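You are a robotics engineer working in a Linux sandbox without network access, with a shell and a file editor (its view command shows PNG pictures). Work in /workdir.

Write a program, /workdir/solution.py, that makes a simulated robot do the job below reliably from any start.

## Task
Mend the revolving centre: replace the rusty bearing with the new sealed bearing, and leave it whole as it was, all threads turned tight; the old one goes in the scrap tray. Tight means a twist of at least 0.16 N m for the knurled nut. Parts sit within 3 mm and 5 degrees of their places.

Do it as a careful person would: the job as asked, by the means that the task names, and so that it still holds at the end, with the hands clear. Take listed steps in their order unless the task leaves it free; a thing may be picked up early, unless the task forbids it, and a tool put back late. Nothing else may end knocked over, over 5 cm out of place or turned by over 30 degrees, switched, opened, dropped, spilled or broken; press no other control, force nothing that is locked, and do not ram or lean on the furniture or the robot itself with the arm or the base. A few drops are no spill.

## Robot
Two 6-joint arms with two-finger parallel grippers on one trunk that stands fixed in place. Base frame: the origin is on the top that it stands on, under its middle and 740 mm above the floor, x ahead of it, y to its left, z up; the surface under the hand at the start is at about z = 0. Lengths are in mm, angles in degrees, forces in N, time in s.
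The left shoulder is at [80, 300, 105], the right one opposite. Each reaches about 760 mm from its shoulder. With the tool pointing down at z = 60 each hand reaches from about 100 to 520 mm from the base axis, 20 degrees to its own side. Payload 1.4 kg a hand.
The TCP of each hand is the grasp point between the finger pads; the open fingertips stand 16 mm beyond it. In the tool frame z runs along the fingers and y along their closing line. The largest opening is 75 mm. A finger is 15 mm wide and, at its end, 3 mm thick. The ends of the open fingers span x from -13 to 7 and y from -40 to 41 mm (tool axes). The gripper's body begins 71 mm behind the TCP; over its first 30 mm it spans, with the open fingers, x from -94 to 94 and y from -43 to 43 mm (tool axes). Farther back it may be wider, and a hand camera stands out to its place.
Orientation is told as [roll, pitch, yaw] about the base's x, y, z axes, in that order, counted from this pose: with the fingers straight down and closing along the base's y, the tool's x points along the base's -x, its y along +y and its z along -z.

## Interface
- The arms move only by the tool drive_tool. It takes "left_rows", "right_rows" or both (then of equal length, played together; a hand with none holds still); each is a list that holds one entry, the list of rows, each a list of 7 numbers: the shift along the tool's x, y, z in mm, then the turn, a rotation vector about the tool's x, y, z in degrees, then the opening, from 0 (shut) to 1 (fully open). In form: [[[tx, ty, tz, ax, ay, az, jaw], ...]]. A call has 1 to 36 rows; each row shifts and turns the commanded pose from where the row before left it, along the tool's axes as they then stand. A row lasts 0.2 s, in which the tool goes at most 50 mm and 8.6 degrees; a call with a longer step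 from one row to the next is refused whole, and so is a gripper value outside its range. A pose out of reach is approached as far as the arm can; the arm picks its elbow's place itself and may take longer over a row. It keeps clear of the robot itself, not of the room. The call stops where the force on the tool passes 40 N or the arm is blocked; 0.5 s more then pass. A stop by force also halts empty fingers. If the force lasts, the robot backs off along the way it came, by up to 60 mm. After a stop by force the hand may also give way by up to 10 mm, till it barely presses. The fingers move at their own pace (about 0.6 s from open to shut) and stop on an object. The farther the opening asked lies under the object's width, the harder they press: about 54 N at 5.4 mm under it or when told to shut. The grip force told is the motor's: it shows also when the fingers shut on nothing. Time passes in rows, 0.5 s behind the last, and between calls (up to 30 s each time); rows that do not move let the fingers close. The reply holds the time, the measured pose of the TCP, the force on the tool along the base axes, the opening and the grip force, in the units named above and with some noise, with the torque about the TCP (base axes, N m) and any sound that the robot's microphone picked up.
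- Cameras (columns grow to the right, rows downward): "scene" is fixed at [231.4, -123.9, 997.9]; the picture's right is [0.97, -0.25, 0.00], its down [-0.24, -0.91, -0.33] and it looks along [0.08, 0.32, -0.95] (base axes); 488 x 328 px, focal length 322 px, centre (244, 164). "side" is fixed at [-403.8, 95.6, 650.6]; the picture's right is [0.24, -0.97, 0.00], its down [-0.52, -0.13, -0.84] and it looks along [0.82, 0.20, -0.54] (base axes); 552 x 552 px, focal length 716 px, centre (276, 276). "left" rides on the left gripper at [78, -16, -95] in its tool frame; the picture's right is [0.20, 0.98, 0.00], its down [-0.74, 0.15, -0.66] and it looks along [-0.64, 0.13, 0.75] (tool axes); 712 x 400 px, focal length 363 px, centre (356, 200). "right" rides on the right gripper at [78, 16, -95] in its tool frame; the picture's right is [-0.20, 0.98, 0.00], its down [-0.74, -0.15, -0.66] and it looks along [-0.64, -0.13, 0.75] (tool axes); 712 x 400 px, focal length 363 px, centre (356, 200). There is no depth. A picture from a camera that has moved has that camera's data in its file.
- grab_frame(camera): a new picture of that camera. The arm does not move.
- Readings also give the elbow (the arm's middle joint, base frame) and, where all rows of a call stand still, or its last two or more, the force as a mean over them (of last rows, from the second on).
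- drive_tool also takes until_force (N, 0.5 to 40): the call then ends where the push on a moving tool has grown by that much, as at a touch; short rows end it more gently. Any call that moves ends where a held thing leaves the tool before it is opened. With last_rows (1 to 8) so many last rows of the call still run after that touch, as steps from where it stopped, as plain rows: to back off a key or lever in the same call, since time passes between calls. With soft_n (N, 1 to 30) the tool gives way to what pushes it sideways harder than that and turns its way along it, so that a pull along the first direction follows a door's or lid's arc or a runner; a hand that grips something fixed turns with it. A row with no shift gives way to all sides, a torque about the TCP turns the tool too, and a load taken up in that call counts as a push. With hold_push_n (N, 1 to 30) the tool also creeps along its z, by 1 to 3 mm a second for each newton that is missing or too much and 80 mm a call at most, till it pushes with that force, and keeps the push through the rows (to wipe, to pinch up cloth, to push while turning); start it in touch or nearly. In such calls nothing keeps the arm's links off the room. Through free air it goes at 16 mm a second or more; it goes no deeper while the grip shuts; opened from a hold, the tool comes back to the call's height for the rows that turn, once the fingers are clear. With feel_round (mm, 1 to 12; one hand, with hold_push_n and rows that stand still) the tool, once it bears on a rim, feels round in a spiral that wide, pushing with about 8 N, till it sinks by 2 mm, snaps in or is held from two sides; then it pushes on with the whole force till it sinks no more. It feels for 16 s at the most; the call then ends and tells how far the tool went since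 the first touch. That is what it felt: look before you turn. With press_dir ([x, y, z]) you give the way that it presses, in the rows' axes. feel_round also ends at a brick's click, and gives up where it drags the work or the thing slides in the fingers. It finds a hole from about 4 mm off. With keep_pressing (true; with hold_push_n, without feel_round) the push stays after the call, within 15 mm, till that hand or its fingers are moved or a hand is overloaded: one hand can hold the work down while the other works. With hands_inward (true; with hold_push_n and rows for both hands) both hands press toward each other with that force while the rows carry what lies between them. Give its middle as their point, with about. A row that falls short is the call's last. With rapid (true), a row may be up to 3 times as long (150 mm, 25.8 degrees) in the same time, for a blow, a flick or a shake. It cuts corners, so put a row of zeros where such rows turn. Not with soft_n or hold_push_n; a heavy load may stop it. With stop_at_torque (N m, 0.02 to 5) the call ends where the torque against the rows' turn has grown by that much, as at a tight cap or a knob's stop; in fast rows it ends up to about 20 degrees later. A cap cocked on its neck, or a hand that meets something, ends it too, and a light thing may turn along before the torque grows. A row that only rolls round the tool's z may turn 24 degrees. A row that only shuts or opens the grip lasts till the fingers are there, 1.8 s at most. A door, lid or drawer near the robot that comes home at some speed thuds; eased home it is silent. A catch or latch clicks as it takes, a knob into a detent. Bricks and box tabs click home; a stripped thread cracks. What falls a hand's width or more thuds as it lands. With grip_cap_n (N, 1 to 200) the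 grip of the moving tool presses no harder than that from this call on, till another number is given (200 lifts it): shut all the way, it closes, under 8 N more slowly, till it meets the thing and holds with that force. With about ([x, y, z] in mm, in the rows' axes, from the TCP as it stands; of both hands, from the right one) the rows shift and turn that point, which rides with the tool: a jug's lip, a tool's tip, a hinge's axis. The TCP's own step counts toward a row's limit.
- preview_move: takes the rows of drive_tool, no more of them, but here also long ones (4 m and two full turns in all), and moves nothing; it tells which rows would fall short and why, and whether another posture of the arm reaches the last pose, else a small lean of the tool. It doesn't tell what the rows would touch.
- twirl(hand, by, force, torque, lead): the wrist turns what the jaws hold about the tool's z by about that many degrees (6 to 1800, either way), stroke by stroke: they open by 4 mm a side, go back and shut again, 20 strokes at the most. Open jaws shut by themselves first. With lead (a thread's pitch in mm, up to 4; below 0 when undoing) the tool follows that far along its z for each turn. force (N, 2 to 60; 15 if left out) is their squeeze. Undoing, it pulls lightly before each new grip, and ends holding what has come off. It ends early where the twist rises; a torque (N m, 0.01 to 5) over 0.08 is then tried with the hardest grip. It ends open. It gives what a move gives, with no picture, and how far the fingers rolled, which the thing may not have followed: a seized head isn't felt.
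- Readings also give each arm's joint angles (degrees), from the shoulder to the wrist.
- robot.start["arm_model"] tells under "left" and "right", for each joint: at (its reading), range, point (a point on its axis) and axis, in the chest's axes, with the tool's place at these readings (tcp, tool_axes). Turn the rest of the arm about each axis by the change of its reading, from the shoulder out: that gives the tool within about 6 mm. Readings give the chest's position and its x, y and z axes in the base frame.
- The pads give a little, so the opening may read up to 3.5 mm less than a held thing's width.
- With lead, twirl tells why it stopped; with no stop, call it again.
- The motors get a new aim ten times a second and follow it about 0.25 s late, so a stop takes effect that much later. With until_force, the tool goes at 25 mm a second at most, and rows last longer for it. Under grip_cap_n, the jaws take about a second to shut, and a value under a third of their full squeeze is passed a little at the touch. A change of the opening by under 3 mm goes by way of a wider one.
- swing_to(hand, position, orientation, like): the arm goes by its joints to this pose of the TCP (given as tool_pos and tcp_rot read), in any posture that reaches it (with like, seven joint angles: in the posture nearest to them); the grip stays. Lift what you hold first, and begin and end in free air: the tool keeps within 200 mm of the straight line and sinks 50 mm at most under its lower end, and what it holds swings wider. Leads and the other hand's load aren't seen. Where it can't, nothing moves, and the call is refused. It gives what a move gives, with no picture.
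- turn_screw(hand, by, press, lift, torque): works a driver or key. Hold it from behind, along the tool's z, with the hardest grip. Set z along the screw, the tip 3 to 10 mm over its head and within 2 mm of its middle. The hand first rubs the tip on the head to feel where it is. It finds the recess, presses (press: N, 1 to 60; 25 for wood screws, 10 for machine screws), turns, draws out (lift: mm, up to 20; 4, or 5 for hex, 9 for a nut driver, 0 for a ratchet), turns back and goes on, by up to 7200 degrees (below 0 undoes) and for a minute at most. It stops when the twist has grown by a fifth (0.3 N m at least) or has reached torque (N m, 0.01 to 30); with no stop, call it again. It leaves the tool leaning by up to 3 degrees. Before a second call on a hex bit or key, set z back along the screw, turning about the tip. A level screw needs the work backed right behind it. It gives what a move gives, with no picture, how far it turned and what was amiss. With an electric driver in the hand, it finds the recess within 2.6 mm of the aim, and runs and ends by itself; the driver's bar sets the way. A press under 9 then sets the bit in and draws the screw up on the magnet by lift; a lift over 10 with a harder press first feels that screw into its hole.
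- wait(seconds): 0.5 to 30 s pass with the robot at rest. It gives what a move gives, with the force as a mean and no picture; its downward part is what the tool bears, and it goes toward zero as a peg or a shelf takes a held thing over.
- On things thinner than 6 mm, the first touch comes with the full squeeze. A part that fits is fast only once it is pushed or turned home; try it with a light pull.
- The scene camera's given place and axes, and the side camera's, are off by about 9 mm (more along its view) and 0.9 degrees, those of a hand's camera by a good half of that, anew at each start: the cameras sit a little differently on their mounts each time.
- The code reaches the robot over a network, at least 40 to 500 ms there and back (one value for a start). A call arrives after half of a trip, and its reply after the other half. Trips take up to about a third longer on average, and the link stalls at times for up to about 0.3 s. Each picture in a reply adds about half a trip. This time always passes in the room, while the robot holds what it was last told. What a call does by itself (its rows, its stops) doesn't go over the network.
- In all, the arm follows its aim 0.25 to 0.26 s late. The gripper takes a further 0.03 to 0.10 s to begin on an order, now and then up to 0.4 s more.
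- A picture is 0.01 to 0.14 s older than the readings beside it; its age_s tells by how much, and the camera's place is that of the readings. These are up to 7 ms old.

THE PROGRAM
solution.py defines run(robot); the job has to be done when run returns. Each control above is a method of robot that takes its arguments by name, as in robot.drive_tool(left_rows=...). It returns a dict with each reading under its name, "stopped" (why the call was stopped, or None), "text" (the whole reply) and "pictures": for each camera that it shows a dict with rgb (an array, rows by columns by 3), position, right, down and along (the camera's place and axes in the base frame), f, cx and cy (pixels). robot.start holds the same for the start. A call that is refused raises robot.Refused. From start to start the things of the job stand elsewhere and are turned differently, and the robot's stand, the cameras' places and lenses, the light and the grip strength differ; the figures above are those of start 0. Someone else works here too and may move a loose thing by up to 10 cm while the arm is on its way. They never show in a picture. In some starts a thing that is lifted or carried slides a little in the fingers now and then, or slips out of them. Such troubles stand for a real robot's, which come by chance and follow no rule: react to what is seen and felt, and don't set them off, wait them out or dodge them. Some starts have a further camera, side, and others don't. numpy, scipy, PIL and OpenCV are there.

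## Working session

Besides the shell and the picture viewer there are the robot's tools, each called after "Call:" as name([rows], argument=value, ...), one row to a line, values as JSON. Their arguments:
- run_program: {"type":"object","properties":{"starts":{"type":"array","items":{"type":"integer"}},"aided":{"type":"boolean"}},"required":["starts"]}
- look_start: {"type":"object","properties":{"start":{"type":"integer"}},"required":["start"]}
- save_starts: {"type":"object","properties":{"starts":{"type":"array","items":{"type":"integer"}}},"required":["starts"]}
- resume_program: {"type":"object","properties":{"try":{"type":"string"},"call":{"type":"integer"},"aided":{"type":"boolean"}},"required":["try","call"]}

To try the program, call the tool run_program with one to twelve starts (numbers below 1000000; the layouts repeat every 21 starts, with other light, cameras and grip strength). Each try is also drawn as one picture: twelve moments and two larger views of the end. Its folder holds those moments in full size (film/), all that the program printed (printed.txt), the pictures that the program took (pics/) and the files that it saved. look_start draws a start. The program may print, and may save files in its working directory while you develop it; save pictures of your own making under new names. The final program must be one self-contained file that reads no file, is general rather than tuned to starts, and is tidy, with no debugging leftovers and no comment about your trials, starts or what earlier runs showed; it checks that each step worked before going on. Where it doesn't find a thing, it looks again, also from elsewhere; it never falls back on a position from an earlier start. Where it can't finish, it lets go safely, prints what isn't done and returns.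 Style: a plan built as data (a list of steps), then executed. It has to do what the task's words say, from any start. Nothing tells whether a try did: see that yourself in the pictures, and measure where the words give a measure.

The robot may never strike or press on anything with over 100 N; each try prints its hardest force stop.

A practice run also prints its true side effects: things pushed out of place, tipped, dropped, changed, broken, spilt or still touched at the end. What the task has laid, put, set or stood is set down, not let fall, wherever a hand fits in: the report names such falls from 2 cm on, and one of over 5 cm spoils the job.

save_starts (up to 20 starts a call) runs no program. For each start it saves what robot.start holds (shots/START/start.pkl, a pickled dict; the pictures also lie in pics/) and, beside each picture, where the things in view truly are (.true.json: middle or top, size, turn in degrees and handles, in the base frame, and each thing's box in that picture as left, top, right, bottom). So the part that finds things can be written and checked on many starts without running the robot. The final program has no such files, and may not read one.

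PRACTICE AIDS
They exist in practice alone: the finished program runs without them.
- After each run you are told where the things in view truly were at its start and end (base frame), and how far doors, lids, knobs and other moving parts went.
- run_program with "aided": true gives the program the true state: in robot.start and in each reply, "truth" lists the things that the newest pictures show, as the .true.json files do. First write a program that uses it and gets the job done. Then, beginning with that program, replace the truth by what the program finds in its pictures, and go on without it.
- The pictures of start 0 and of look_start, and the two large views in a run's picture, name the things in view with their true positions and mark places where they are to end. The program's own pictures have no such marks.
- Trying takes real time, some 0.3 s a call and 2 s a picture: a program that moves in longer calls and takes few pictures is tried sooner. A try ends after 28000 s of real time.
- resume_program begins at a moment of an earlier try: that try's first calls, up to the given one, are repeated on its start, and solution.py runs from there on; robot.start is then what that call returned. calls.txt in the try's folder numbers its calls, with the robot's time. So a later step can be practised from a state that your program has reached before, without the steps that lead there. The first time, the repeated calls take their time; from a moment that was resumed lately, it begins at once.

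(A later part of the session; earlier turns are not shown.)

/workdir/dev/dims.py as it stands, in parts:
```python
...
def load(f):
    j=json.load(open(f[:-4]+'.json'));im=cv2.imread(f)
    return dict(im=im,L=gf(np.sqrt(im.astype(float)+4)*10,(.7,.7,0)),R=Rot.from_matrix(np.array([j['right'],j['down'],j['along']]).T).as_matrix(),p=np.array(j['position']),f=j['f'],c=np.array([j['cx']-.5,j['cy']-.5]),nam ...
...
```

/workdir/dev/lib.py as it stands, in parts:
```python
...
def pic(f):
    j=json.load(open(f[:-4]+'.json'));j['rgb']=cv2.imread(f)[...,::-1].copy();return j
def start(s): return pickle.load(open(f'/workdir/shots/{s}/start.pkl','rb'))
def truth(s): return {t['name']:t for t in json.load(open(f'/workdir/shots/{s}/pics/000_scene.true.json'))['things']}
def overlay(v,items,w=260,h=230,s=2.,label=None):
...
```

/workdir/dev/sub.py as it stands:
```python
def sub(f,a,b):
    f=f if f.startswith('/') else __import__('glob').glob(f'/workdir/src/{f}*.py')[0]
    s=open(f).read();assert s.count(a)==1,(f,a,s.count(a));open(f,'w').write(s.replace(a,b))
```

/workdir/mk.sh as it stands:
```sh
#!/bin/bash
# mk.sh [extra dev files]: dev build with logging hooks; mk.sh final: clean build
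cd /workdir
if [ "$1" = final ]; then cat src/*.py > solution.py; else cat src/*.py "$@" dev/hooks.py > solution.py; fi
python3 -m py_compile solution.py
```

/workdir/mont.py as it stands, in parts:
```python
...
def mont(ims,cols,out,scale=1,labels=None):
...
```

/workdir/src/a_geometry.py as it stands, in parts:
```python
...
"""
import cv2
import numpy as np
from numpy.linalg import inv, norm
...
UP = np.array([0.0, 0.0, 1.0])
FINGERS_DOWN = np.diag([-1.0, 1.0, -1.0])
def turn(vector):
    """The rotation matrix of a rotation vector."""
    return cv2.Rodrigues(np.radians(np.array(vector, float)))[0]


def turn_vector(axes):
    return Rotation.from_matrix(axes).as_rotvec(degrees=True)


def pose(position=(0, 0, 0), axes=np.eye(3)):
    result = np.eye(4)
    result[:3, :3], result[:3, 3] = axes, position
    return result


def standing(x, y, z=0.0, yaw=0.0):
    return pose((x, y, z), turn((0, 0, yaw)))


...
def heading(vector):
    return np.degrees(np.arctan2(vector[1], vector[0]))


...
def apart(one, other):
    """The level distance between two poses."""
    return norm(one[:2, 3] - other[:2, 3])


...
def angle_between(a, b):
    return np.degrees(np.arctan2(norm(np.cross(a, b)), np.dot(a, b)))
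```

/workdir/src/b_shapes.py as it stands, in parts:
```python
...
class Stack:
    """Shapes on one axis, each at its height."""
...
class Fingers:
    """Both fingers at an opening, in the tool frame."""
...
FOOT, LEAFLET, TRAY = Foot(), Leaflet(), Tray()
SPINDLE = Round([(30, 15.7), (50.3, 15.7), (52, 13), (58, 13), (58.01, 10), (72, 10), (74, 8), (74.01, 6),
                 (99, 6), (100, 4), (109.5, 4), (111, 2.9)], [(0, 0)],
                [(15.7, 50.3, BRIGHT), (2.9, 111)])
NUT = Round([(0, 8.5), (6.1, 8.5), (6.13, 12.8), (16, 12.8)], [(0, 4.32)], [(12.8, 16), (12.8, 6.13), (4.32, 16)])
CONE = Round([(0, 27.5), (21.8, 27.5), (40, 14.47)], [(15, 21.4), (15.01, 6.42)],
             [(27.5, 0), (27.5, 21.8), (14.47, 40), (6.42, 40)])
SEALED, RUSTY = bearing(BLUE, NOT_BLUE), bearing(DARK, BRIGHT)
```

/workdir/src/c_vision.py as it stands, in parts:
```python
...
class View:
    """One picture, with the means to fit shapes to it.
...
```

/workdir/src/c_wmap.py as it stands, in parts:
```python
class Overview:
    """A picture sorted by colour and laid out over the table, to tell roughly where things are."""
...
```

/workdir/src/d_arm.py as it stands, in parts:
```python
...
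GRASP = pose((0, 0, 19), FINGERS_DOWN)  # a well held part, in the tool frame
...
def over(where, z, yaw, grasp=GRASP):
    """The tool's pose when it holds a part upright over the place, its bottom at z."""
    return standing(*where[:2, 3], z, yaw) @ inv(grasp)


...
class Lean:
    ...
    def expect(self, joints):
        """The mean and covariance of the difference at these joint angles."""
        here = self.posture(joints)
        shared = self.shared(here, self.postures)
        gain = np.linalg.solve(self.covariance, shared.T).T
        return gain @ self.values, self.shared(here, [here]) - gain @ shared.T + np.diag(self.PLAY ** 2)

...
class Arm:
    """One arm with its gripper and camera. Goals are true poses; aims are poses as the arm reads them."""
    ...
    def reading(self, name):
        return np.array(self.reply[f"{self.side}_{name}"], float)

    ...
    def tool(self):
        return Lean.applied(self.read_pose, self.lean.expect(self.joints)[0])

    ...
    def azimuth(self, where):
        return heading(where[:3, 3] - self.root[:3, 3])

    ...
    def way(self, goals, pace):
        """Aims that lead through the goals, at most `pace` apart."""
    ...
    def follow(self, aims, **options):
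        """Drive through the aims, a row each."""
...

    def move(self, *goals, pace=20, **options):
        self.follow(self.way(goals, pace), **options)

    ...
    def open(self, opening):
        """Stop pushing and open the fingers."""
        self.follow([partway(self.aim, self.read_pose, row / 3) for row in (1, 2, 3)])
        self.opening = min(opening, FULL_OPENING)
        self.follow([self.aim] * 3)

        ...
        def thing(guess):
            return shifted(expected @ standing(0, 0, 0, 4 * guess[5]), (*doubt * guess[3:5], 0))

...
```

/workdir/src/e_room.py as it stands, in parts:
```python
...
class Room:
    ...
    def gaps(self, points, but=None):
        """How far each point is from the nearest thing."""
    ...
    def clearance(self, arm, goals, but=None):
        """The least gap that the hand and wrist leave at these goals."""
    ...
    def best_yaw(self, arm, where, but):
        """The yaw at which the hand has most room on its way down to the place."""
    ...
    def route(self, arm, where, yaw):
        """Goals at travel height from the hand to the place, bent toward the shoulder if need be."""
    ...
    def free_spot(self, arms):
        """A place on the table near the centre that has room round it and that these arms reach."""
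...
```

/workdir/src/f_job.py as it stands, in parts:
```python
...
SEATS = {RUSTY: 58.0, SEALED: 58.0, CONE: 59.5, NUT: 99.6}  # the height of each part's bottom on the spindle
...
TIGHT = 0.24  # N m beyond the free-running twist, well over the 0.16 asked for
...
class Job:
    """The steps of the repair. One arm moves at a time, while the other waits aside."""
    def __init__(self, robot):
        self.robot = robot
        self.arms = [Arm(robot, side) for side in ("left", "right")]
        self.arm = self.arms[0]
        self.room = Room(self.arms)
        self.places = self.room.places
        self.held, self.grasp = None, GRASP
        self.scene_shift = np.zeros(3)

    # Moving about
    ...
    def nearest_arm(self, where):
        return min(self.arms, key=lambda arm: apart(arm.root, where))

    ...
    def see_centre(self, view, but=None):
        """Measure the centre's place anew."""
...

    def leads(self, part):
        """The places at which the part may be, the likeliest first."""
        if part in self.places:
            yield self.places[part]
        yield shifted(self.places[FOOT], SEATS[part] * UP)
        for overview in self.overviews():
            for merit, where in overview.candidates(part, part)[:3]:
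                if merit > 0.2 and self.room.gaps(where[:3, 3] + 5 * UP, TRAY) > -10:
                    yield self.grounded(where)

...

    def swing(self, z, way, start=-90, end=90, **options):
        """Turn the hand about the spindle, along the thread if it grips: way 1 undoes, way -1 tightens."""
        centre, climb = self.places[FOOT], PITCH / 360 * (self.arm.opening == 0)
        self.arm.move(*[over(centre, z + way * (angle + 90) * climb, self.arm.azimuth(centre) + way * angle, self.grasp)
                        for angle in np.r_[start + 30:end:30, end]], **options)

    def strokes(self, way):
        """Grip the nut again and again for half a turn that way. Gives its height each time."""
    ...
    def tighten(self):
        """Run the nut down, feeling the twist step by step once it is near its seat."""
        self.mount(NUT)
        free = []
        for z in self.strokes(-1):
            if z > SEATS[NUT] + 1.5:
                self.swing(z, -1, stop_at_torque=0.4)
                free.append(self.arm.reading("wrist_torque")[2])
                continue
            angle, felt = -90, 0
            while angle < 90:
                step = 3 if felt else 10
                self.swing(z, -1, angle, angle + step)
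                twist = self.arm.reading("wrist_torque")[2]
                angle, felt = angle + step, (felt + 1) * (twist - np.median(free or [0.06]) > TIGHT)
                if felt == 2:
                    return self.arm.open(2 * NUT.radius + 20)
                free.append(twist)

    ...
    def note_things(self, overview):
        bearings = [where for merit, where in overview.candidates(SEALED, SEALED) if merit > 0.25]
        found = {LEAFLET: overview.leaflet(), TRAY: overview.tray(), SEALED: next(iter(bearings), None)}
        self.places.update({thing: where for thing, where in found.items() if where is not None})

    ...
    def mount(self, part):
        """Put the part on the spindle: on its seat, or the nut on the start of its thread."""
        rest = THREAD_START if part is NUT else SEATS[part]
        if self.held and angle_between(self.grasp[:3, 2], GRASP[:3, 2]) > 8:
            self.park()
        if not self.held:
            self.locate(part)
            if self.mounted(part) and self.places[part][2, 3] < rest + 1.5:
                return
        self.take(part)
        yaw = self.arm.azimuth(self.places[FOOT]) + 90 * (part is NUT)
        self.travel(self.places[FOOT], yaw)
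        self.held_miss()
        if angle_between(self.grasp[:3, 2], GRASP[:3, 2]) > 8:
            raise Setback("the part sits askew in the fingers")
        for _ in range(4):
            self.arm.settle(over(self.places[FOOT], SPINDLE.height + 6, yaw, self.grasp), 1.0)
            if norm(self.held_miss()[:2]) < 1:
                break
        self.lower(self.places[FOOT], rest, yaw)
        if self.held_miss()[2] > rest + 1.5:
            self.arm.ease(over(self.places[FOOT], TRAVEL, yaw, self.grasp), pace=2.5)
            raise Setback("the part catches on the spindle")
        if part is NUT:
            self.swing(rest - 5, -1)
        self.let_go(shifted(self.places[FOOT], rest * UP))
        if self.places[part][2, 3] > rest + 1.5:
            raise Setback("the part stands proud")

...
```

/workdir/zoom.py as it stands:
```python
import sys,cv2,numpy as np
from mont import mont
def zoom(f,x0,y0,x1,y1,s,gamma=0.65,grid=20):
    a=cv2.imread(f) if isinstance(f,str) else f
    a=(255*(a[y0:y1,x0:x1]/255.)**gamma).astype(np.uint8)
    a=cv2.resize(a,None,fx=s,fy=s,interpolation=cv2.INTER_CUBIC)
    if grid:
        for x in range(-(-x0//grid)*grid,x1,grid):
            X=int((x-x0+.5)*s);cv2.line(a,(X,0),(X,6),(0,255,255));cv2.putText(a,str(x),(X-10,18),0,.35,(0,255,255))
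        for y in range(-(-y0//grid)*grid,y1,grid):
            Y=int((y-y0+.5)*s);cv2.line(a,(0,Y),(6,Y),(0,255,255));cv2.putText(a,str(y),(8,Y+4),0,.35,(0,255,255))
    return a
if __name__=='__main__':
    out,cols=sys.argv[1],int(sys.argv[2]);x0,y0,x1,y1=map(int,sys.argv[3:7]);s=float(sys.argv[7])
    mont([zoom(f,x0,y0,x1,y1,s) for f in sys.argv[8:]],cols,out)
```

```bash
cd /workdir/dev && python3 - <<'E'
from sub import sub
sub('a_','import cv2\n','from itertools import chain\n\nimport cv2\n')
sub('f_','''    def leads(self''','''    def held_offset(self):
        """Where the held part's bottom is, counted from the foot of the centre."""
        view = self.view()
        centre = self.see_centre(view)
        return (view.pose @ inv(self.arm.mount) @ self.grasp - centre)[:3, 3]

    def leads(self''')
f='/workdir/src/f_job.py';s=open(f).read().replace('held_miss','held_offset')
a,b=s.index('        free = []\n'),s.index('    # Steps')
s=s[:a]+'''        for z in self.strokes(-1):
            angle, felt = -90, 0
            while angle < 90 or felt:
                step = 3 if felt else 10 if z < SEATS[NUT] + 1.3 else 30
                self.swing(z, -1, angle, angle + step)
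                self.twists.append(self.arm.reading("wrist_torque")[2])
                angle += step
                felt = felt + 1 if self.twists[-1] - np.median(self.twists) > TIGHT else 0
                if felt == 2:
                    return self.arm.open(2 * NUT.radius + 20)

'''+s[b:]
s=s.replace('end=90, **options','end=90').replace('30, end]], **options)','30, end]])').replace('''        self.scene_shift = np.zeros(3)
''','''        self.scene_shift, self.twists = np.zeros(3), []
''').replace('Run the nut down, feeling the twist step by step once it is near its seat.','Run the nut down in steps, shorter near its seat, till the twist has risen twice running.')
open(f,'w').write(s)
sub('d_','''pace=20, **options):
        self.follow(self.way(goals, pace), **options)''','''pace=20):
        self.follow(self.way(goals, pace))''')
E
cat > hooks.py <<'E'

# ---- dev hooks
import pickle as _pk,os as _os,sys as _sys,time as _time
np.set_printoptions(precision=1,suppress=True,linewidth=200)
_LOG=[];_N=[0];_R=[None]
def _name(shape):
    if isinstance(shape,Stack): return '+'.join(_name(s) for s,_ in shape.layers)
    return next((k for k,v in globals().items() if v is shape),type(shape).__name__)
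def _stack(skip=('follow','move','call','attempt','run','_find','_sight','<module>')):
    f=_sys._getframe(2);n=[]
    while f and f.f_code.co_name!='attempt':
        if f.f_code.co_name not in skip and f.f_code.co_name[0]!='_': n.append(f.f_code.co_name)
        f=f.f_back
    return n
_vi=View.__init__
def _init(s,p):
    _vi(s,p);_N[0]+=1;s.n=_N[0];s.pic=p;s.call=_R[0].n if _R[0] else 0
    _os.makedirs('v',exist_ok=True);cv2.imwrite(f'v/{s.n}.png',np.ascontiguousarray(s.pic['rgb'][...,::-1]))
View.__init__=_init
_vf=View.find
def _find(s,shape,place,*a,**k):
    f=_vf(s,shape,place,*a,**k);by=_stack()
    pack=lambda x:('F',x.half*2) if isinstance(x,Fingers) else ('S',[(pack(a),z) for a,z in x.layers]) if isinstance(x,Stack) else ('N',_name(x))
    if 'candidates' in by: return f
    _LOG.append(dict(n=s.n,by=by,pic={k:v for k,v in s.pic.items() if k!='rgb'},cam=s.pose,name=_name(shape),shape=pack(shape),pose=f.pose,score=f.score,guess=f.guess,info=f.information,blockers=[(pack(a),T) for a,T in s.blockers],**getattr(s,'extra',{})))
    x=''
    if by[0]=='view': H=s.extra['mount']@f.pose;x=f'held {H[:3,3]} {turn_vector(H[:3,:3]@FINGERS_DOWN)}'
    if by[0]=='see': x=f'z {(s.pose@f.pose)[2,3]:.1f}'
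    print(f'    fit#{len(_LOG)-1} v{s.n} {by[0]} {_name(shape)} {f.score:.2f} g',f.guess,x)
    return f
View.find=_find
_av=Arm.view
def _view(s,*a,**k):
    v=_av(s,*a,**k);v.extra=dict(read=s.read_pose,joints=s.joints,mount=s.mount,side=s.side,width=s.width);return v
Arm.view=_view
_as=Arm.sight
def _sight(s,*a,**k):
    T=_as(s,*a,**k);print('    sight',None if T is None else T[:3,3],'grasp at',(s.tool@GRASP)[:3,3],'lean',s.lean.expect(s.joints)[0]);return T
Arm.sight=_sight
def _show(r):
    if isinstance(r,np.ndarray) and r.shape==(4,4): return f'{r[:3,3]}@{heading(r[:3,0]):.0f}'+(f'/{angle_between(r[:3,2],UP):.0f}' if r[2,2]<.99 else '')
    if isinstance(r,(list,tuple)): return '('+' '.join(_show(x) for x in r[:3])+')'
    return f'{r:.2f}' if isinstance(r,float) else str(r)
def _trace(cls,name):
    g=getattr(cls,name)
    def _f(s,*a,**k):
        r=g(s,*a,**k);print('   ',name,f'v{s.view.n}' if cls is Overview else '',_name(a[0]) if a and name=='candidates' else '',_show(r));return r
    setattr(cls,name,_f)
for _c,_n in((Overview,'candidates'),(Overview,'tray'),(Overview,'leaflet'),(Overview,'bare'),(Room,'best_yaw'),(Room,'free_spot'),(Job,'held_offset')):
    if hasattr(_c,_n): _trace(_c,_n)
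class _Robot:
    def __init__(s,r): s.r=r;s.start=r.start;s.Refused=r.Refused;s.n=0;_R[0]=s;s.last={}
    def __getattr__(s,name):
        def call(**k):
            s.n+=1;r=getattr(s.r,name)(**k)
            if name in('grab_frame','preview_move'):
                for t in r.get('truth') or []:
                    if 'centre' in t and s.last.get(t['name'])!=(key:=(t['centre'],t['tilt'],t['yaw'])): s.last[t['name']]=key;print('      TRUE',t['name'],*key)
                return r
            h=k.get('hand','right' if 'right_rows' in k else 'left');rows=k.pop(h+'_rows',[[]])[0];k.pop('hand',0)
            extra={a:str(b)[:110] for a,b in r.items() if not a.startswith('stopped in') and a not in('text','t','truth','pictures','chest position','chest axes') and not a.startswith(('left_','right_')) and 'joints allow' not in a and b}
            print(f'  c{s.n} t{r["t"]:.0f} {h[0]} {"<".join(_stack()[:2])} {len(rows)}',np.array(r[h+'_tool_pos']),np.array(r[h+'_tcp_rot']),'F',np.array(r[h+'_ft_force']),'Tz',r[h+'_wrist_torque'][2],'w',r[h+'_grip_width'],r[h+'_grasp_force'],extra or '')
            return r
        return call
_run=run
def run(robot):
    t=_time.process_time()
    try: _run(_Robot(robot))
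    finally:
        _pk.dump(_LOG,open('fits.pkl','wb'));print('cpu',round(_time.process_time()-t),'views',_N[0]);print('\n'*2500)
E
cd .. && ./mk.sh && cat > dev/d7.py <<'E'
from lib import *
for s in range(40):
    d=start(s);T=truth(s)
    class R: start=d
    t=time.time();j=Job(R);j.note_things(Overview(View(d['pictures']['scene'])))
    e=lambda k,n:(j.places[k][:2,3]-T[n]['centre'][:2]).round() if k in j.places else None
    out=[s,e(LEAFLET,'leaflet'),e(TRAY,'scrap tray'),e(SEALED,'sealed bearing'),round(time.time()-t,1)]
    t=time.time()
    for a in j.arms:
        az=80*np.sign(a.root[1,3])
        try: g=j.room.route(a,a.root@standing(0,0,0,az)@standing(200,0),az);out.append(round(j.room.clearance(a,g)))
        except Setback as x: out.append(str(x))
    P=lambda n:standing(*T[n]['centre'][:2],0,T[n]['yaw'])
    j.places.update({LEAFLET:P('leaflet'),TRAY:P('scrap tray'),SEALED:P('sealed bearing'),FOOT:P('cone head'),SPINDLE:P('cone head')})
    a=j.arms[0];C=P('cone head')
    out+=['swing',round(j.room.clearance(a,[over(C,100,a.azimuth(C)+y) for y in range(-90,91,30)],SPINDLE)),round(j.room.clearance(a,[over(C,58,a.azimuth(C))],SPINDLE))]
    for p in (NUT,CONE): j.places[p]=j.room.free_spot([a]);out.append(j.places[p][:2,3])
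    for p in (NUT,CONE,SEALED,TRAY):
        w=j.places[p];b=a if apart(w,a.root)<430 else j.nearest_arm(w)
        try:
            y=j.room.best_yaw(b,w,p);out.append((round(y-b.azimuth(w)),round(j.room.clearance(b,[over(w,z,y) for z in(0,45,90,136)],p))))
        except Setback as x: out.append(str(x))
    print(*out,round(time.time()-t,1),flush=True)
E
cd dev && python3 d7.py
```

```text
0 [-28.  18.] [-20.  30.] [-22.  29.] 2.1 85 36 swing 72 30 [150. 120.] [195.  15.] (0, 33) (0, 29) (90, 19) (0, 83) 1.4
1 [-4. 13.] [-10.   9.] [-5.  5.] 2.0 85 40 swing 72 30 [315. 330.] [225. 135.] (0, 30) (0, 45) (0, 31) (0, 83) 1.9
2 [-5. -8.] [-2. -8.] [-4. -5.] 2.2 85 85 swing 64 30 [390. 285.] [180. 135.] (0, 29) (0, 39) (15, 43) (0, 80) 1.4
3 [-0.  1.] [0. 8.] [-2.  0.] 2.1 85 20 swing 72 30 [135.  45.] [360. 150.] (0, 30) (15, 34) (60, 24) (0, 53) 1.6
4 [ 7. 12.] [ 4. 41.] [-0. 22.] 2.2 38 85 swing 64 30 [330. 120.] [300. 405.] (30, 35) (0, 39) (0, 43) (0, 77) 1.4
5 [6. 0.] [ 8. -2.] [ 9. -2.] 2.2 69 85 swing 72 30 [150. 120.] [180.  15.] (0, 31) (0, 42) (-15, 22) (0, 100) 1.4
6 [31. 23.] [15. 25.] [15. 16.] 2.1 85 85 swing 55 30 [360. 195.] [195. 165.] (0, 40) (0, 44) (0, 59) (0, 54) 1.4
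7 [14. -1.] [13.  2.] [12. -6.] 2.1 85 40 swing 72 30 [270. 285.] [360. 360.] (-30, 28) (-30, 33) (-60, 29) (0, 69) 2.4
8 [-2. -5.] [-4.  8.] [-12.  -2.] 2.1 71 85 swing 64 30 [360. 150.] [180. 135.] (15, 37) (0, 39) (75, 18) (0, 43) 1.4
9 [20.  4.] [3. 9.] [-0.  0.] 2.1 74 85 swing 34 7 [210. 150.] [270. 435.] (0, 55) (-30, 35) (15, 29) (0, 92) 1.3
10 [17. -4.] [  1. -11.] [ 2. -8.] 2.0 72 85 swing 55 30 [255. 150.] [360. 120.] (0, 37) (30, 36) (15, 26) (0, 51) 1.4
11 [2. 5.] [ 1. -6.] [ 1. -7.] 2.0 83 85 swing 64 30 [390. 195.] [360. 360.] (15, 29) (0, 41) (-60, 18) (0, 56) 1.5
12 [  6. -39.] [  6. -28.] None 2.1 19 85 swing 34 7 [240. 150.] [135. 480.] (0, 49) (0, 29) (-60, 11) (0, 49) 1.7
13 [15. -4.] [21.  2.] [14. -1.] 2.1 85 -15 swing 72 30 [300. 270.] [195.  15.] (0, 34) (0, 49) (-90, 17) (0, 89) 3.1
14 [-0.  3.] [-24.   7.] [-25.   3.] 2.1 36 85 swing 64 30 [180. 135.] [330. 120.] (0, 39) (-30, 32) (0, 35) (0, 82) 1.7
15 [ 4. -3.] [  2. -12.] [ 6. -4.] 2.0 85 -17 swing 72 30 [270. 270.] [135. -15.] (0, 32) (15, 30) (-60, 23) (0, 83) 1.5
16 [ 26. -24.] [ 10. -23.] [  9. -23.] 2.0 85 85 swing 72 30 [360. 300.] [150. 120.] (0, 36) (0, 35) (0, 46) (0, 83) 1.3
17 [-37. -24.] [-31. -23.] [-33. -19.] 1.8 16 85 swing 55 30 [195. 165.] [195. 435.] (0, 44) (0, 33) (15, 35) (0, 61) 1.4
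18 [21.  6.] None [ 8. -3.] 2.1 85 85 swing 64 30 [360. 150.] [210. 105.] (0, 38) (0, 54) (15, 29) (0, 39) 1.4
19 [22. 16.] [18. 31.] [ 9. 19.] 2.1 78 85 swing 55 30 [345. 420.] [195. 165.] (-15, 38) (0, 40) (0, 54) (0, 100) 1.4
20 [47. 10.] [31. 13.] [28.  9.] 2.2 85 85 swing 72 30 [180.  90.] [270.  30.] (0, 35) (0, 39) (15, 24) (0, 53) 1.5
21 [-29.  -5.] [-23.   3.] [-24.  -2.] 2.0 85 16 swing 72 30 [150. 120.] [195.  15.] (0, 33) (0, 29) (90, 19) (0, 83) 1.5
22 [-29.  -2.] [-22.   3.] [-28.   5.] 2.1 85 33 swing 72 30 [315. 330.] [225. 135.] (0, 30) (0, 45) (0, 31) (0, 83) 2.0
23 [16.  6.] [-2. -2.] [-1.  0.] 2.2 85 85 swing 64 30 [390. 285.] [180. 135.] (0, 29) (0, 39) (15, 43) (0, 80) 1.5
24 [ 21. -15.] [ 21. -19.] [ 23. -21.] 2.1 85 37 swing 72 30 [135.  45.] [360. 150.] (0, 30) (15, 33) (60, 24) (0, 53) 1.6
25 [-4. 14.] [-2.  5.] [-6.  6.] 2.1 28 85 swing 64 30 [330. 120.] [300. 405.] (30, 35) (0, 39) (0, 43) (0, 77) 1.4
26 [-0. -4.] [ 8. 10.] [-0.  3.] 2.1 67 85 swing 72 30 [150. 120.] [180.  15.] (0, 31) (0, 42) (-15, 22) (0, 100) 1.4
27 [-17.  18.] [-18.  31.] [-18.  21.] 2.2 56 85 swing 55 30 [360. 195.] [195. 165.] (0, 40) (0, 44) (0, 59) (0, 54) 1.4
28 [-4. 23.] [ 1. 26.] [-0. 23.] 2.2 85 51 swing 72 30 [270. 285.] [360. 360.] (-30, 28) (-30, 33) (-60, 29) (0, 69) 2.4
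29 [-14.   8.] [-13.  14.] [-15.   9.] 2.1 60 85 swing 64 30 [360. 150.] [180. 135.] (15, 37) (0, 39) (75, 18) (0, 43) 1.5
30 [ 11. -15.] [ 9. -9.] [-2. -8.] 2.2 67 85 swing 34 7 [210. 150.] [270. 435.] (0, 55) (-30, 35) (15, 29) (0, 92) 1.3
31 [ 15. -24.] [ 13. -20.] [ 15. -22.] 2.2 69 85 swing 55 30 [255. 150.] [360. 120.] (0, 37) (30, 36) (15, 26) (0, 51) 1.4
32 [ 1. -4.] [-2. 15.] [-5.  5.] 2.1 82 85 swing 64 30 [390. 195.] [360. 360.] (15, 29) (0, 41) (-60, 18) (0, 56) 1.5
33 [24. 23.] [ 3. 11.] [ 1. 10.] 1.9 31 85 swing 34 7 [240. 150.] [135. 480.] (0, 49) (0, 29) (-60, 11) (0, 49) 1.7
34 [ 15. -16.] [12. -7.] [13. -1.] 2.0 85 -17 swing 72 30 [300. 270.] [195.  15.] (0, 34) (0, 49) (-90, 17) (0, 89) 3.1
35 [ 20. -46.] [ 15. -38.] [ 11. -27.] 2.0 45 85 swing 64 30 [180. 135.] [330. 120.] (0, 39) (-30, 32) (0, 35) (0, 82) 1.6
36 [18. -1.] None [19. -1.] 2.1 85 15 swing 72 30 [270. 270.] [135. -15.] (0, 32) (15, 30) (-60, 23) (0, 83) 1.6
37 [ 4. 22.] [-11.  25.] [-13.  26.] 2.2 69 85 swing 72 30 [360. 300.] [150. 120.] (0, 36) (0, 35) (0, 46) (0, 83) 1.5
38 [22.  1.] [11.  7.] [6. 0.] 2.2 71 85 swing 55 30 [195. 165.] [195. 435.] (0, 44) (0, 33) (15, 35) (0, 61) 1.6
39 [-10.  -0.] [-22.  -3.] [-22.  -5.] 2.1 58 85 swing 64 30 [360. 150.] [210. 105.] (0, 38) (0, 54) (15, 29) (0, 39) 1.5
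```

```bash
cd /workdir/dev && python3 - <<'E'
from sub import sub
sub('a_','from itertools import chain\n','from functools import cache\nfrom itertools import chain\n')
sub('e_','''                faces = np.unique(ConvexHull(thing.bulk).equations.round(6), axis=0) @ inv(where)
                gaps.append((points @ faces[:, :3].T + faces[:, 3]).max(axis=-1))''','''                planes = enclosing_planes(thing) @ inv(where)
                gaps.append((points @ planes[:, :3].T + planes[:, 3]).max(axis=-1))''')
sub('e_','''class Room:''','''@cache
def enclosing_planes(thing):
    """Planes that touch the thing's bulk at its faces, edges and corners."""
    slants = [turn(yaw * UP) @ turn((0, tilt, 0))[:, 2] for yaw in range(0, 360, 45) for tilt in (0, 45, 90)]
    normals = np.unique(np.vstack([ConvexHull(thing.bulk).equations[:, :3], slants]).round(3), axis=0)
    return np.c_[normals, -(thing.bulk @ normals.T).max(axis=0)]


class Room:''')
E
cd .. && ./mk.sh
```

```text
(no output)
```

Call:
run_program(starts=[0,1,3,12], aided=true)

```text
start 0: the program ran to its end; ended at 1061 s after 462 calls; force stops 0; side effects: none; picture: runs/012_start0/film.png
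truly, at the start (base frame, mm): sealed bearing middle [240.0, 224.0, 8.0], turned 142.0 degrees; cone head middle [293.0, 131.0, 79.0], turned -135.0 degrees; knurled nut middle [293.0, 131.0, 108.0], turned -135.0 degrees; scrap top [401.0, 318.0, 4.0], turned -132.0 degrees; scrap tray middle [401.0, 318.0, 15.0], turned -132.0 degrees; leaflet middle [518.0, 10.0, 133.0], turned -147.0 degrees
truly, at the end (base frame, mm): sealed bearing middle [293.0, 131.0, 66.0], turned 40.0 degrees; cone head middle [293.0, 131.0, 79.0], turned -133.0 degrees; knurled nut middle [293.0, 131.0, 108.0], turned 23.0 degrees; rusty bearing middle [408.0, 318.0, 12.0], turned -95.0 degrees; scrap top [401.0, 318.0, 4.0], turned -132.0 degrees; scrap tray middle [401.0, 318.0, 15.0], turned -132.0 degrees

start 1: the program ran to its end; ended at 1215 s after 469 calls; force stops 0; side effects: none; picture: runs/012_start1/film.png
truly, at the start (base frame, mm): sealed bearing middle [229.0, 244.0, 8.0], turned 72.0 degrees; cone head middle [364.0, 202.0, 79.0], turned -135.0 degrees; knurled nut middle [364.0, 202.0, 108.0], turned -135.0 degrees; scrap top [460.0, 441.0, 4.0], turned -143.0 degrees; scrap tray middle [460.0, 441.0, 15.0], turned -143.0 degrees; leaflet middle [609.0, 56.0, 133.0], turned -148.0 degrees
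truly, at the end (base frame, mm): sealed bearing middle [364.0, 201.0, 66.0], turned 71.0 degrees; cone head middle [364.0, 201.0, 79.0], turned -137.0 degrees; knurled nut middle [364.0, 202.0, 108.0], turned 54.0 degrees; rusty bearing middle [462.0, 446.0, 12.0], turned -97.0 degrees; scrap top [460.0, 441.0, 4.0], turned -143.0 degrees; scrap tray middle [460.0, 441.0, 15.0], turned -143.0 degrees

start 3: the program ran to its end; ended at 691 s after 305 calls; force stops 0; side effects: none; picture: runs/012_start3/film.png
truly, at the start (base frame, mm): sealed bearing middle [123.0, -179.0, 8.0], turned 45.0 degrees; cone head middle [265.0, 50.0, 79.0], turned -90.0 degrees; knurled nut middle [265.0, 50.0, 108.0], turned -90.0 degrees; scrap top [261.0, 283.0, 4.0], turned -59.0 degrees; scrap tray middle [261.0, 283.0, 15.0], turned -59.0 degrees; leaflet middle [515.0, -34.0, 133.0], turned -100.0 degrees
truly, at the end (base frame, mm): sealed bearing middle [123.0, -179.0, 8.0], turned 45.0 degrees; cone head middle [165.0, -54.0, 20.0], turned -112.0 degrees; knurled nut middle [137.0, 50.0, 8.0], turned -126.0 degrees; rusty bearing middle [266.0, 288.0, 12.0], turned -44.0 degrees; scrap top [261.0, 283.0, 4.0], turned -59.0 degrees; scrap tray middle [261.0, 283.0, 15.0], turned -59.0 degrees

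start 12: the program ran to its end; ended at 167 s after 61 calls; force stops 0; side effects: none; picture: runs/012_start12/film.png
truly, at the start (base frame, mm): sealed bearing middle [149.0, 217.0, 8.0], turned 159.0 degrees; cone head middle [215.0, 300.0, 79.0], turned -90.0 degrees; knurled nut middle [215.0, 300.0, 108.0], turned -90.0 degrees; scrap top [267.0, 547.0, 4.0], turned -60.0 degrees; leaflet middle [484.0, 408.0, 133.0], turned -94.0 degrees; scrap tray middle [267.0, 547.0, 15.0], turned -60.0 degrees
truly, at the end (base frame, mm): sealed bearing middle [149.0, 217.0, 8.0], turned 159.0 degrees; cone head middle [215.0, 300.0, 79.0], turned -90.0 degrees; knurled nut middle [215.0, 300.0, 108.0], turned -90.0 degrees; scrap top [267.0, 547.0, 4.0], turned -60.0 degrees; scrap tray middle [267.0, 547.0, 15.0], turned -60.0 degrees; leaflet middle [484.0, 408.0, 133.0], turned -94.0 degrees; red tape gun middle [189.0, -906.0, 29.0], turned 10.0 degrees
```

```bash
cd /workdir
for s in 0 1 3 12; do echo "== $s"; grep -E "^(Done|Setback|Looking|Not|cpu)" runs/012_start$s/printed.txt | cut -c1-170 | uniq -c | head -40; done; grep -v '^$' runs/012_start12/printed.txt | cut -c1-200 | head -60
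```

```text
== 0
      1 Done: find the revolving centre.
      1 Done: unscrew the nut and lay it aside.
      1 Done: lift the cone head off and lay it aside.
      1 Done: put the rusty bearing in the scrap tray.
      1 Done: fit the sealed bearing.
      1 Done: put the cone head back.
      1 Done: put the nut on its thread.
      1 Done: turn the nut tight.
      1 Done: check the mended centre.
      1 Done: take the hand away.
      1 cpu 110 views 82
== 1
      1 Done: find the revolving centre.
      1 Done: unscrew the nut and lay it aside.
      1 Done: lift the cone head off and lay it aside.
      1 Done: put the rusty bearing in the scrap tray.
      1 Done: fit the sealed bearing.
      1 Done: put the cone head back.
      1 Done: put the nut on its thread.
      1 Done: turn the nut tight.
      1 Done: check the mended centre.
      1 Done: take the hand away.
      1 cpu 113 views 81
== 3
      1 Done: find the revolving centre.
      1 Done: unscrew the nut and lay it aside.
      1 Done: lift the cone head off and lay it aside.
      1 Done: put the rusty bearing in the scrap tray.
      6 Setback in 'fit the sealed bearing': the fingers missed the part.
      1 Done: let go safely.
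      1 Not done: fit the sealed bearing; put the cone head back; put the nut on its thread; turn the nut tight; check the mended centre; take the hand away.
      1 cpu 107 views 67
== 12
      1 Done: find the revolving centre.
      6 Setback in 'unscrew the nut and lay it aside': the centre isn't seen.
      1 Done: let go safely.
      1 Not done: unscrew the nut and lay it aside; lift the cone head off and lay it aside; put the rusty bearing in the scrap tray; fit the sealed bearing; put the cone head ba
      1 cpu 56 views 22
    candidates v3 SEALED ((0.24 [151.1 191.4   0. ]@40) (0.16 [ 47.9 205.1   0. ]@-50) (0.15 [417.2 573.7   0. ]@-14))
    fit#0 v3 leaflet LEAFLET 0.70 g [-1.2 -1.   3.9 -1. ] 
    leaflet v3  [490.3 369.1   0. ]@-94
    tray v3  [273. 519.   0.]@120
  c1 t3 l rise<travel 1 [387.3 220.4 148.7] [-0.6 -0.4 -0.3] F [4.  0.2 1.2] Tz -0.03 w 75.1 0.0 
  c2 t9 l travel<withdraw 27 [ 92.8 489.9 153.4] [ 0.5  1.  80.1] F [-0.5 -3.1 -1.7] Tz 0.06 w 75.1 0.1 
  c3 t10 r rise<travel 3 [ 398.6 -294.2  144.5] [ 0.5 -0.9 -0.2] F [ 0.2 -1.  -2.2] Tz 0.02 w 75.1 0.0 
  c4 t11 r rise<travel 1 [ 396.4 -294.2  155. ] [ 0.6 -2.5 -0.2] F [-1.3 -0.1 -1.6] Tz -0.05 w 75.1 0.0 
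  c5 t17 r travel<withdraw 25 [  93.6 -492.7  153.1] [ -0.2   0.7 -80.3] F [ 1.1  3.6 -1.6] Tz -0.05 w 75.1 0.0 
      TRUE sealed bearing [149.0, 217.0, 8.0] 0 159.0
      TRUE cone head [215.0, 300.0, 79.0] 0 -90.0
      TRUE knurled nut [215.0, 300.0, 108.0] 0 -90.0
      TRUE scrap tray [267.0, 547.0, 15.0] 0 -60.0
      TRUE leaflet [484.0, 408.0, 133.0] 0 -94.0
      TRUE red tape gun [189.0, -906.0, 29.0] 0 10.0
    candidates v4 SEALED ((0.20 [ 95.7 545.8   0. ]@23) (0.19 [239.8 185.9   0. ]@-5) (0.18 [ 89.4 486.1   0. ]@10))
    fit#1 v4 leaflet LEAFLET 0.77 g [ 0.8  0.2 -0.2  0.6] 
    leaflet v4  [501.1 379.    0. ]@-94
    tray v4  [273. 519.   0.]@120
    candidates v4 FOOT ((0.38 [  5.8 -17.2   0. ]@-91) (0.31 [  57.  -266.3    0. ]@-89) (0.25 [  57.  -266.7   -0. ]@-89))
  c7 t26 r travel<withdraw 4 [  93.6 -493.3  153.5] [ -0.2   0.6 -80.3] F [ 0.6  3.1 -1.2] Tz -0.05 w 75.1 0.0 
    candidates v5 FOOT ((0.38 [  5.9 -17.3   0. ]@-91) (0.30 [  57.  -266.4    0. ]@-89) (0.25 [127.6 517.    0. ]@71))
    candidates v6 FOOT ((0.29 [203.4 310.    0. ]@-90) (0.27 [ 206.7 -839.2    0. ]@-24) (0.24 [  41.5 -315.2    0. ]@-72))
  c10 t40 r travel<withdraw 4 [  94.  -494.1  154.1] [ -0.2   0.5 -80.2] F [ 0.3  1.4 -1.5] Tz -0.05 w 75.1 0.0 
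  c11 t46 l travel<look_at 27 [114.4 145.8 153.1] [ -0.5   1.3 -69.9] F [ 0.2  2.3 -1.4] Tz -0.07 w 75.1 0.0 
    fit#2 v7 calibrate Fingers 0.91 g [-0.6  0.4 -0.9 -0.1  0.4  1.2] 
    candidates v7 FOOT ((0.13 [13.  45.7  0. ]@-73) (0.13 [ 332.3 -115.9    0. ]@83) (0.10 [ 220.9 -229.8    0. ]@-35))
  c13 t51 l travel<look_at 6 [194.1 202.7 155.1] [ -0.2   0.1 -34.6] F [-2.2  0.5 -1.4] Tz 0.08 w 75.1 0.1 
    candidates v8 FOOT ((0.31 [221.2 310.4   0. ]@2) (0.11 [541.7 109.5  -0. ]@20) (0.11 [ 373. -345.    0.]@-11))
  c15 t56 l travel<look_at 8 [179.4 306.  156.6] [ 0.1 -5.2  3.8] F [ 1.9 -1.7  1.7] Tz 0.02 w 75.1 0.0 
    fit#3 v9 sight FOOT+CONE+NUT 0.72 g [-0.  -1.   0.1 -0.3 -0.6 -3.3] 
    sight [214.6 299.4   0. ] grasp at [182.3 306.1 140.8] lean [-0.1 -3.7  3. ]
  c17 t60 l travel<look_at 4 [188.6 299.  148.6] [0.2 1.3 0. ] F [-1.8  0.5 -2.8] Tz -0.05 w 75.1 0.2 
    fit#4 v10 sight FOOT+CONE+NUT 0.67 g [ 0.1 -0.2 -0.3  0.   0.1 -0.1] 
    sight [214.7 299.7   0. ] grasp at [189.4 299.  131. ] lean [-0.3 -3.7  1.3]
Done: find the revolving centre.
  c19 t63 l travel<look_at 4 [190.5 299.1 150.1] [0.2 0.9 0. ] F [-2.   1.3 -1.5] Tz -0.03 w 75.1 0.1 
    fit#5 v11 sight FOOT+SPINDLE+RUSTY+CONE 0.67 g [ 0.3 -0.1 -0.7  0.1  0.2  0. ] 
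    sight [214.9 300.1   0. ] grasp at [191.4 299.1 132.3] lean [-0.2 -3.7  1.1]
    fit#6 v11 see NUT 0.72 g [ 0.3 -0.2 -0. ] z 99.1
  c21 t66 l travel<take 4 [209.  299.4 151.3] [0.2 3.5 0.1] F [-2.6 -0.3 -2.3] Tz 0.01 w 75.1 0.1 
  c22 t69 l travel<strokes 13 [215.3 297.5 152. ] [  2.1   0.4 -87.8] F [ 2.5 -0.1  1.9] Tz 0.03 w 75.1 0.1 
  c23 t73 l settle<close_on 17 [213.5 300.4 131.8] [ -3.8   1.5 -89.8] F [-0.8  0.  -1. ] Tz 0.0 w 75.1 0.1 
    fit#7 v12 sight FOOT+SPINDLE+RUSTY+CONE 0.43 g [-0.4  0.9 -0.3  1.1  1.7  2.6] 
    sight None grasp at [213.4 300.5 115. ] lean [-1.2 -3.5  2.2]
    fit#8 v12 sight FOOT+SPINDLE+RUSTY+CONE 0.43 g [ 0.1  0.6 -0.3  0.3  0.5 -0. ] 
    sight None grasp at [213.4 300.5 115. ] lean [-1.2 -3.5  2.2]
Setback in 'unscrew the nut and lay it aside': the centre isn't seen.
  c25 t76 l rise<travel 2 [211.  298.5 145.9] [  1.1   0.6 -90.1] F [-0.1  0.3 -1.8] Tz -0.05 w 75.1 0.0 
  c26 t80 l travel<look_at 13 [192.2 301.5 150.5] [ 0.6  1.3 -2.1] F [-1.7 -1.5 -1.5] Tz -0.01 w 75.1 0.1 
    fit#9 v13 sight FOOT+SPINDLE+RUSTY+CONE 0.65 g [ 0.4 -0.2 -0.5 -0.1  0.2 -0. ] 
    sight [214.7 300.4   0. ] grasp at [193.  301.6 132.4] lean [-0.2 -3.8  0.9]
    fit#10 v13 see NUT 0.72 g [ 0.1 -0.1  0. ] z 99.2
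  c28 t83 l travel<take 4 [208.8 300.3 151.1] [ 0.5  3.5 -0.8] F [-2.1 -0.4 -2. ] Tz -0.02 w 75.1 0.0 
  c29 t86 l travel<strokes 13 [215.1 297.3 152.5] [  2.4   0.2 -87.9] F [2.6 0.7 2.2] Tz 0.0 w 75.1 0.0 
  c30 t90 l settle<close_on 17 [214.2 300.9 132.6] [ -3.6   1.3 -90. ] F [-0.3  1.3 -0.6] Tz -0.04 w 75.1 0.1 
    fit#11 v14 sight FOOT+SPINDLE+RUSTY+CONE 0.42 g [-0.4  0.9 -0.3  1.2  1.3  2.6] 
    sight None grasp at [214.2 301.  115.8] lean [-1.1 -3.6  2.2]
    fit#12 v14 sight FOOT+SPINDLE+RUSTY+CONE 0.42 g [ 0.   0.8 -0.2  0.3  0.3 -0.2] 
    sight None grasp at [214.2 301.  115.8] lean [-1.1 -3.6  2.2]
```

```bash
cd /workdir && cat > dev/ov.py <<'E'
# ov.py run fit# ... : overlays of logged fits;  vN = whole picture
from lib import *
def unpack(p): return Fingers(p[1]) if p[0]=='F' else Stack(*[(unpack(a),z) for a,z in p[1]]) if p[0]=='S' else globals()[p[1]]
def fits(run): return pickle.load(open(f'/workdir/runs/{run}/fits.pkl','rb'))
def image(run,n):
    f=f'/workdir/runs/{run}/v/{n}.png'
    return cv2.imread(f)
def view(run,f):
    v=View({**f['pic'],'rgb':image(run,f['n'])[...,::-1]});v.pose=f['cam'];v.blockers=[(unpack(a),T) for a,T in f['blockers']];return v
if __name__=='__main__':
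    ims=[]
    for a in sys.argv[1:]:
        if 'start' in a: run=a;L=fits(run)
        elif a[0]=='v': im=image(run,a[1:]);ims.append(zoom(im,0,0,*im.shape[1::-1],min(520/im.shape[1],460/im.shape[0]),.8,0))
        else: f=L[int(a)];ims.append(overlay(view(run,f),[(unpack(f['shape']),f['pose'])],label=f"{run} #{a} {f['name']} {f['score']:.2f}"))
    mont(ims,min(3,len(ims)),'/workdir/v/m.png')
E
ls runs/012_start12 runs/012_start12/v | head -20; du -sh runs/012_start0; df -h /workdir | tail -1; grep -v '^$' runs/012_start3/printed.txt | sed -n '/Done: put the rusty/,$p' | cut -c1-200 | head -36; cd dev; python3 ov.py 012_start12 v4 v6 v8 4 7 8
```

```text
runs/012_start12:
calls.txt
film
film.png
fits.pkl
pics
printed.txt
solution.py
v

runs/012_start12/v:
1.png
10.png
11.png
12.png
13.png
14.png
15.png
16.png
17.png
55M	runs/012_start0
/dev/vda        252G  1.8G   80G   3% /
Done: put the rusty bearing in the scrap tray.
  c181 t494 l travel<withdraw 17 [ 96.5 490.6 152.7] [-1.4  1.3 79.2] F [ 0.3 -3.  -3.1] Tz -0.02 w 74.9 0.0 
    best_yaw   123.62
  c182 t502 r travel<look_at 31 [ 143.1 -214.6  155.3] [ -7.9  -2.4 122.7] F [0.4 1.  3.2] Tz 0.01 w 75.0 0.1 
    fit#57 v38 calibrate Fingers 0.89 g [ 0.3 -0.2  1.2  0.3  0.1  1. ] 
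    fit#58 v38 sight SEALED 0.90 g [ 0.6 -1.1  0.4  0.3 -1.2  0. ] 
    sight [ 126.3 -193.     0. ] grasp at [ 146.  -211.8  144.7] lean [ 2.1 -3.5  7.9]
    best_yaw   118.26
  c184 t506 r travel<look_at 4 [ 143.6 -231.8  147.1] [-11.6  -3.1 119.7] F [ 0.9 -0.8  2.9] Tz 0.01 w 75.0 0.1 
    fit#59 v39 sight SEALED 0.92 g [ 0.8 -0.2  0.7  0.1  0.1  0. ] 
    sight [ 128.  -192.1    0. ] grasp at [ 147.6 -228.3  137.9] lean [ 2.4 -3.8  9. ]
    best_yaw   117.81
  c186 t510 r travel<take 5 [ 127.6 -198.5  144.7] [ -0.7  -0.7 118.3] F [ 0.8 -1.4 -2.4] Tz 0.02 w 75.0 0.1 
  c187 t512 r settle<close_on 21 [ 128.9 -193.2   77.1] [  3.6   1.1 117.5] F [-1.6  0.6  1.1] Tz -0.01 w 75.0 0.0 {'right hand out of reach, approached as far as the arm can': "row 6 (row 6: the arm 
    fit#60 v40 sight SEALED 0.85 g [ 0.1  0.1 -0.3 -0.5 -0.6 -0. ] 
    sight [ 124.5 -196.8    0. ] grasp at [ 129.2 -193.2   62.1] lean [ 2.7 -3.5  4. ]
  c189 t514 r settle<close_on 18 [ 129.1 -191.8   76.8] [  3.4   0.8 117.5] F [-1.6  0.2  0.8] Tz -0.02 w 75.0 0.1 {'right hand out of reach, approached as far as the arm can': "row 1 (row 1: the arm 
  c190 t515 r settle<close_on 18 [ 129.1 -191.9   76.8] [  3.4   0.8 117.5] F [-1.3 -0.5  1.3] Tz -0.04 w 75.0 0.1 {'right hand out of reach, approached as far as the arm can': "row 1 (row 1: the arm 
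  c191 t516 r settle<close_on 18 [ 129.1 -191.9   76.7] [  3.4   0.8 117.5] F [-0.5 -0.6  1.7] Tz -0.02 w 75.0 0.1 {'right hand out of reach, approached as far as the arm can': "row 1 (row 1: the arm 
    fit#61 v41 sight SEALED 0.87 g [-0.4  0.  -0.1  0.   0.2 -0. ] 
    sight [ 124.6 -195.8    0. ] grasp at [ 129.4 -191.8   61.8] lean [ 2.6 -3.5  4.1]
  c193 t518 r settle<close_on 20 [ 129.1 -192.    76.6] [  3.5   0.8 117.5] F [-0.9  0.8  1.9] Tz -0.04 w 75.0 0.1 {'right hand out of reach, approached as far as the arm can': "row 1 (row 1: the arm 
  c194 t519 r settle<close_on 20 [ 129.1 -192.1   76.6] [  3.5   0.8 117.5] F [-1.3  0.   0.8] Tz 0.0 w 75.0 0.1 {'right hand out of reach, approached as far as the arm can': "row 1 (row 1: the arm wo
  c195 t520 r settle<close_on 20 [ 129.1 -192.1   76.5] [  3.5   0.9 117.5] F [-0.3  0.6  1.2] Tz -0.02 w 75.0 0.2 {'right hand out of reach, approached as far as the arm can': "row 1 (row 1: the arm 
    fit#62 v42 sight SEALED 0.85 g [-0.1  0.  -0.1  0.  -0.1 -0. ] 
    sight [ 124.6 -195.9    0. ] grasp at [ 129.4 -192.1   61.6] lean [ 2.5 -3.5  4.1]
  c197 t522 r settle<close_on 20 [ 129.1 -192.3   76.4] [  3.5   0.9 117.5] F [0.  0.  2.4] Tz -0.05 w 75.0 0.1 {'right hand out of reach, approached as far as the arm can': "row 1 (row 1: the arm wou
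  c198 t523 r settle<close_on 20 [ 129.  -192.3   76.4] [  3.5   0.9 117.5] F [-1.2  0.6  1.1] Tz 0.01 w 75.0 0.1 {'right hand out of reach, approached as far as the arm can': "row 1 (row 1: the arm w
  c199 t524 r settle<close_on 20 [ 129.  -192.3   76.3] [  3.5   0.9 117.5] F [-1.2  0.8  0.8] Tz -0.02 w 75.0 0.1 {'right hand out of reach, approached as far as the arm can': "row 1 (row 1: the arm 
  c200 t528 r shut<close_on 4 [ 129.  -192.4   75.9] [  3.5   0.9 117.6] F [-0.3  0.3  0.9] Tz -0.03 w 0.0 16.6 
Setback in 'fit the sealed bearing': the fingers missed the part.
    best_yaw   118.20
  c201 t530 r rise<travel 6 [ 128.1 -192.8  141.5] [  0.2  -2.6 117.9] F [ 1.7 -0.7 -2.6] Tz 0.06 w 0.0 17.4 
  c202 t532 r travel<look_at 5 [ 139.3 -232.4  144. ] [-13.   -3.7 119.8] F [1.4 0.  1.5] Tz 0.04 w 74.3 0.0 
    fit#63 v43 sight SEALED 0.93 g [ 0.4 -0.4  0.3  0.3  0.2  0. ] 
    sight [ 128.6 -192.4    0. ] grasp at [ 143.6 -228.4  135.3] lean [ 2.6 -3.7  9.4]
```

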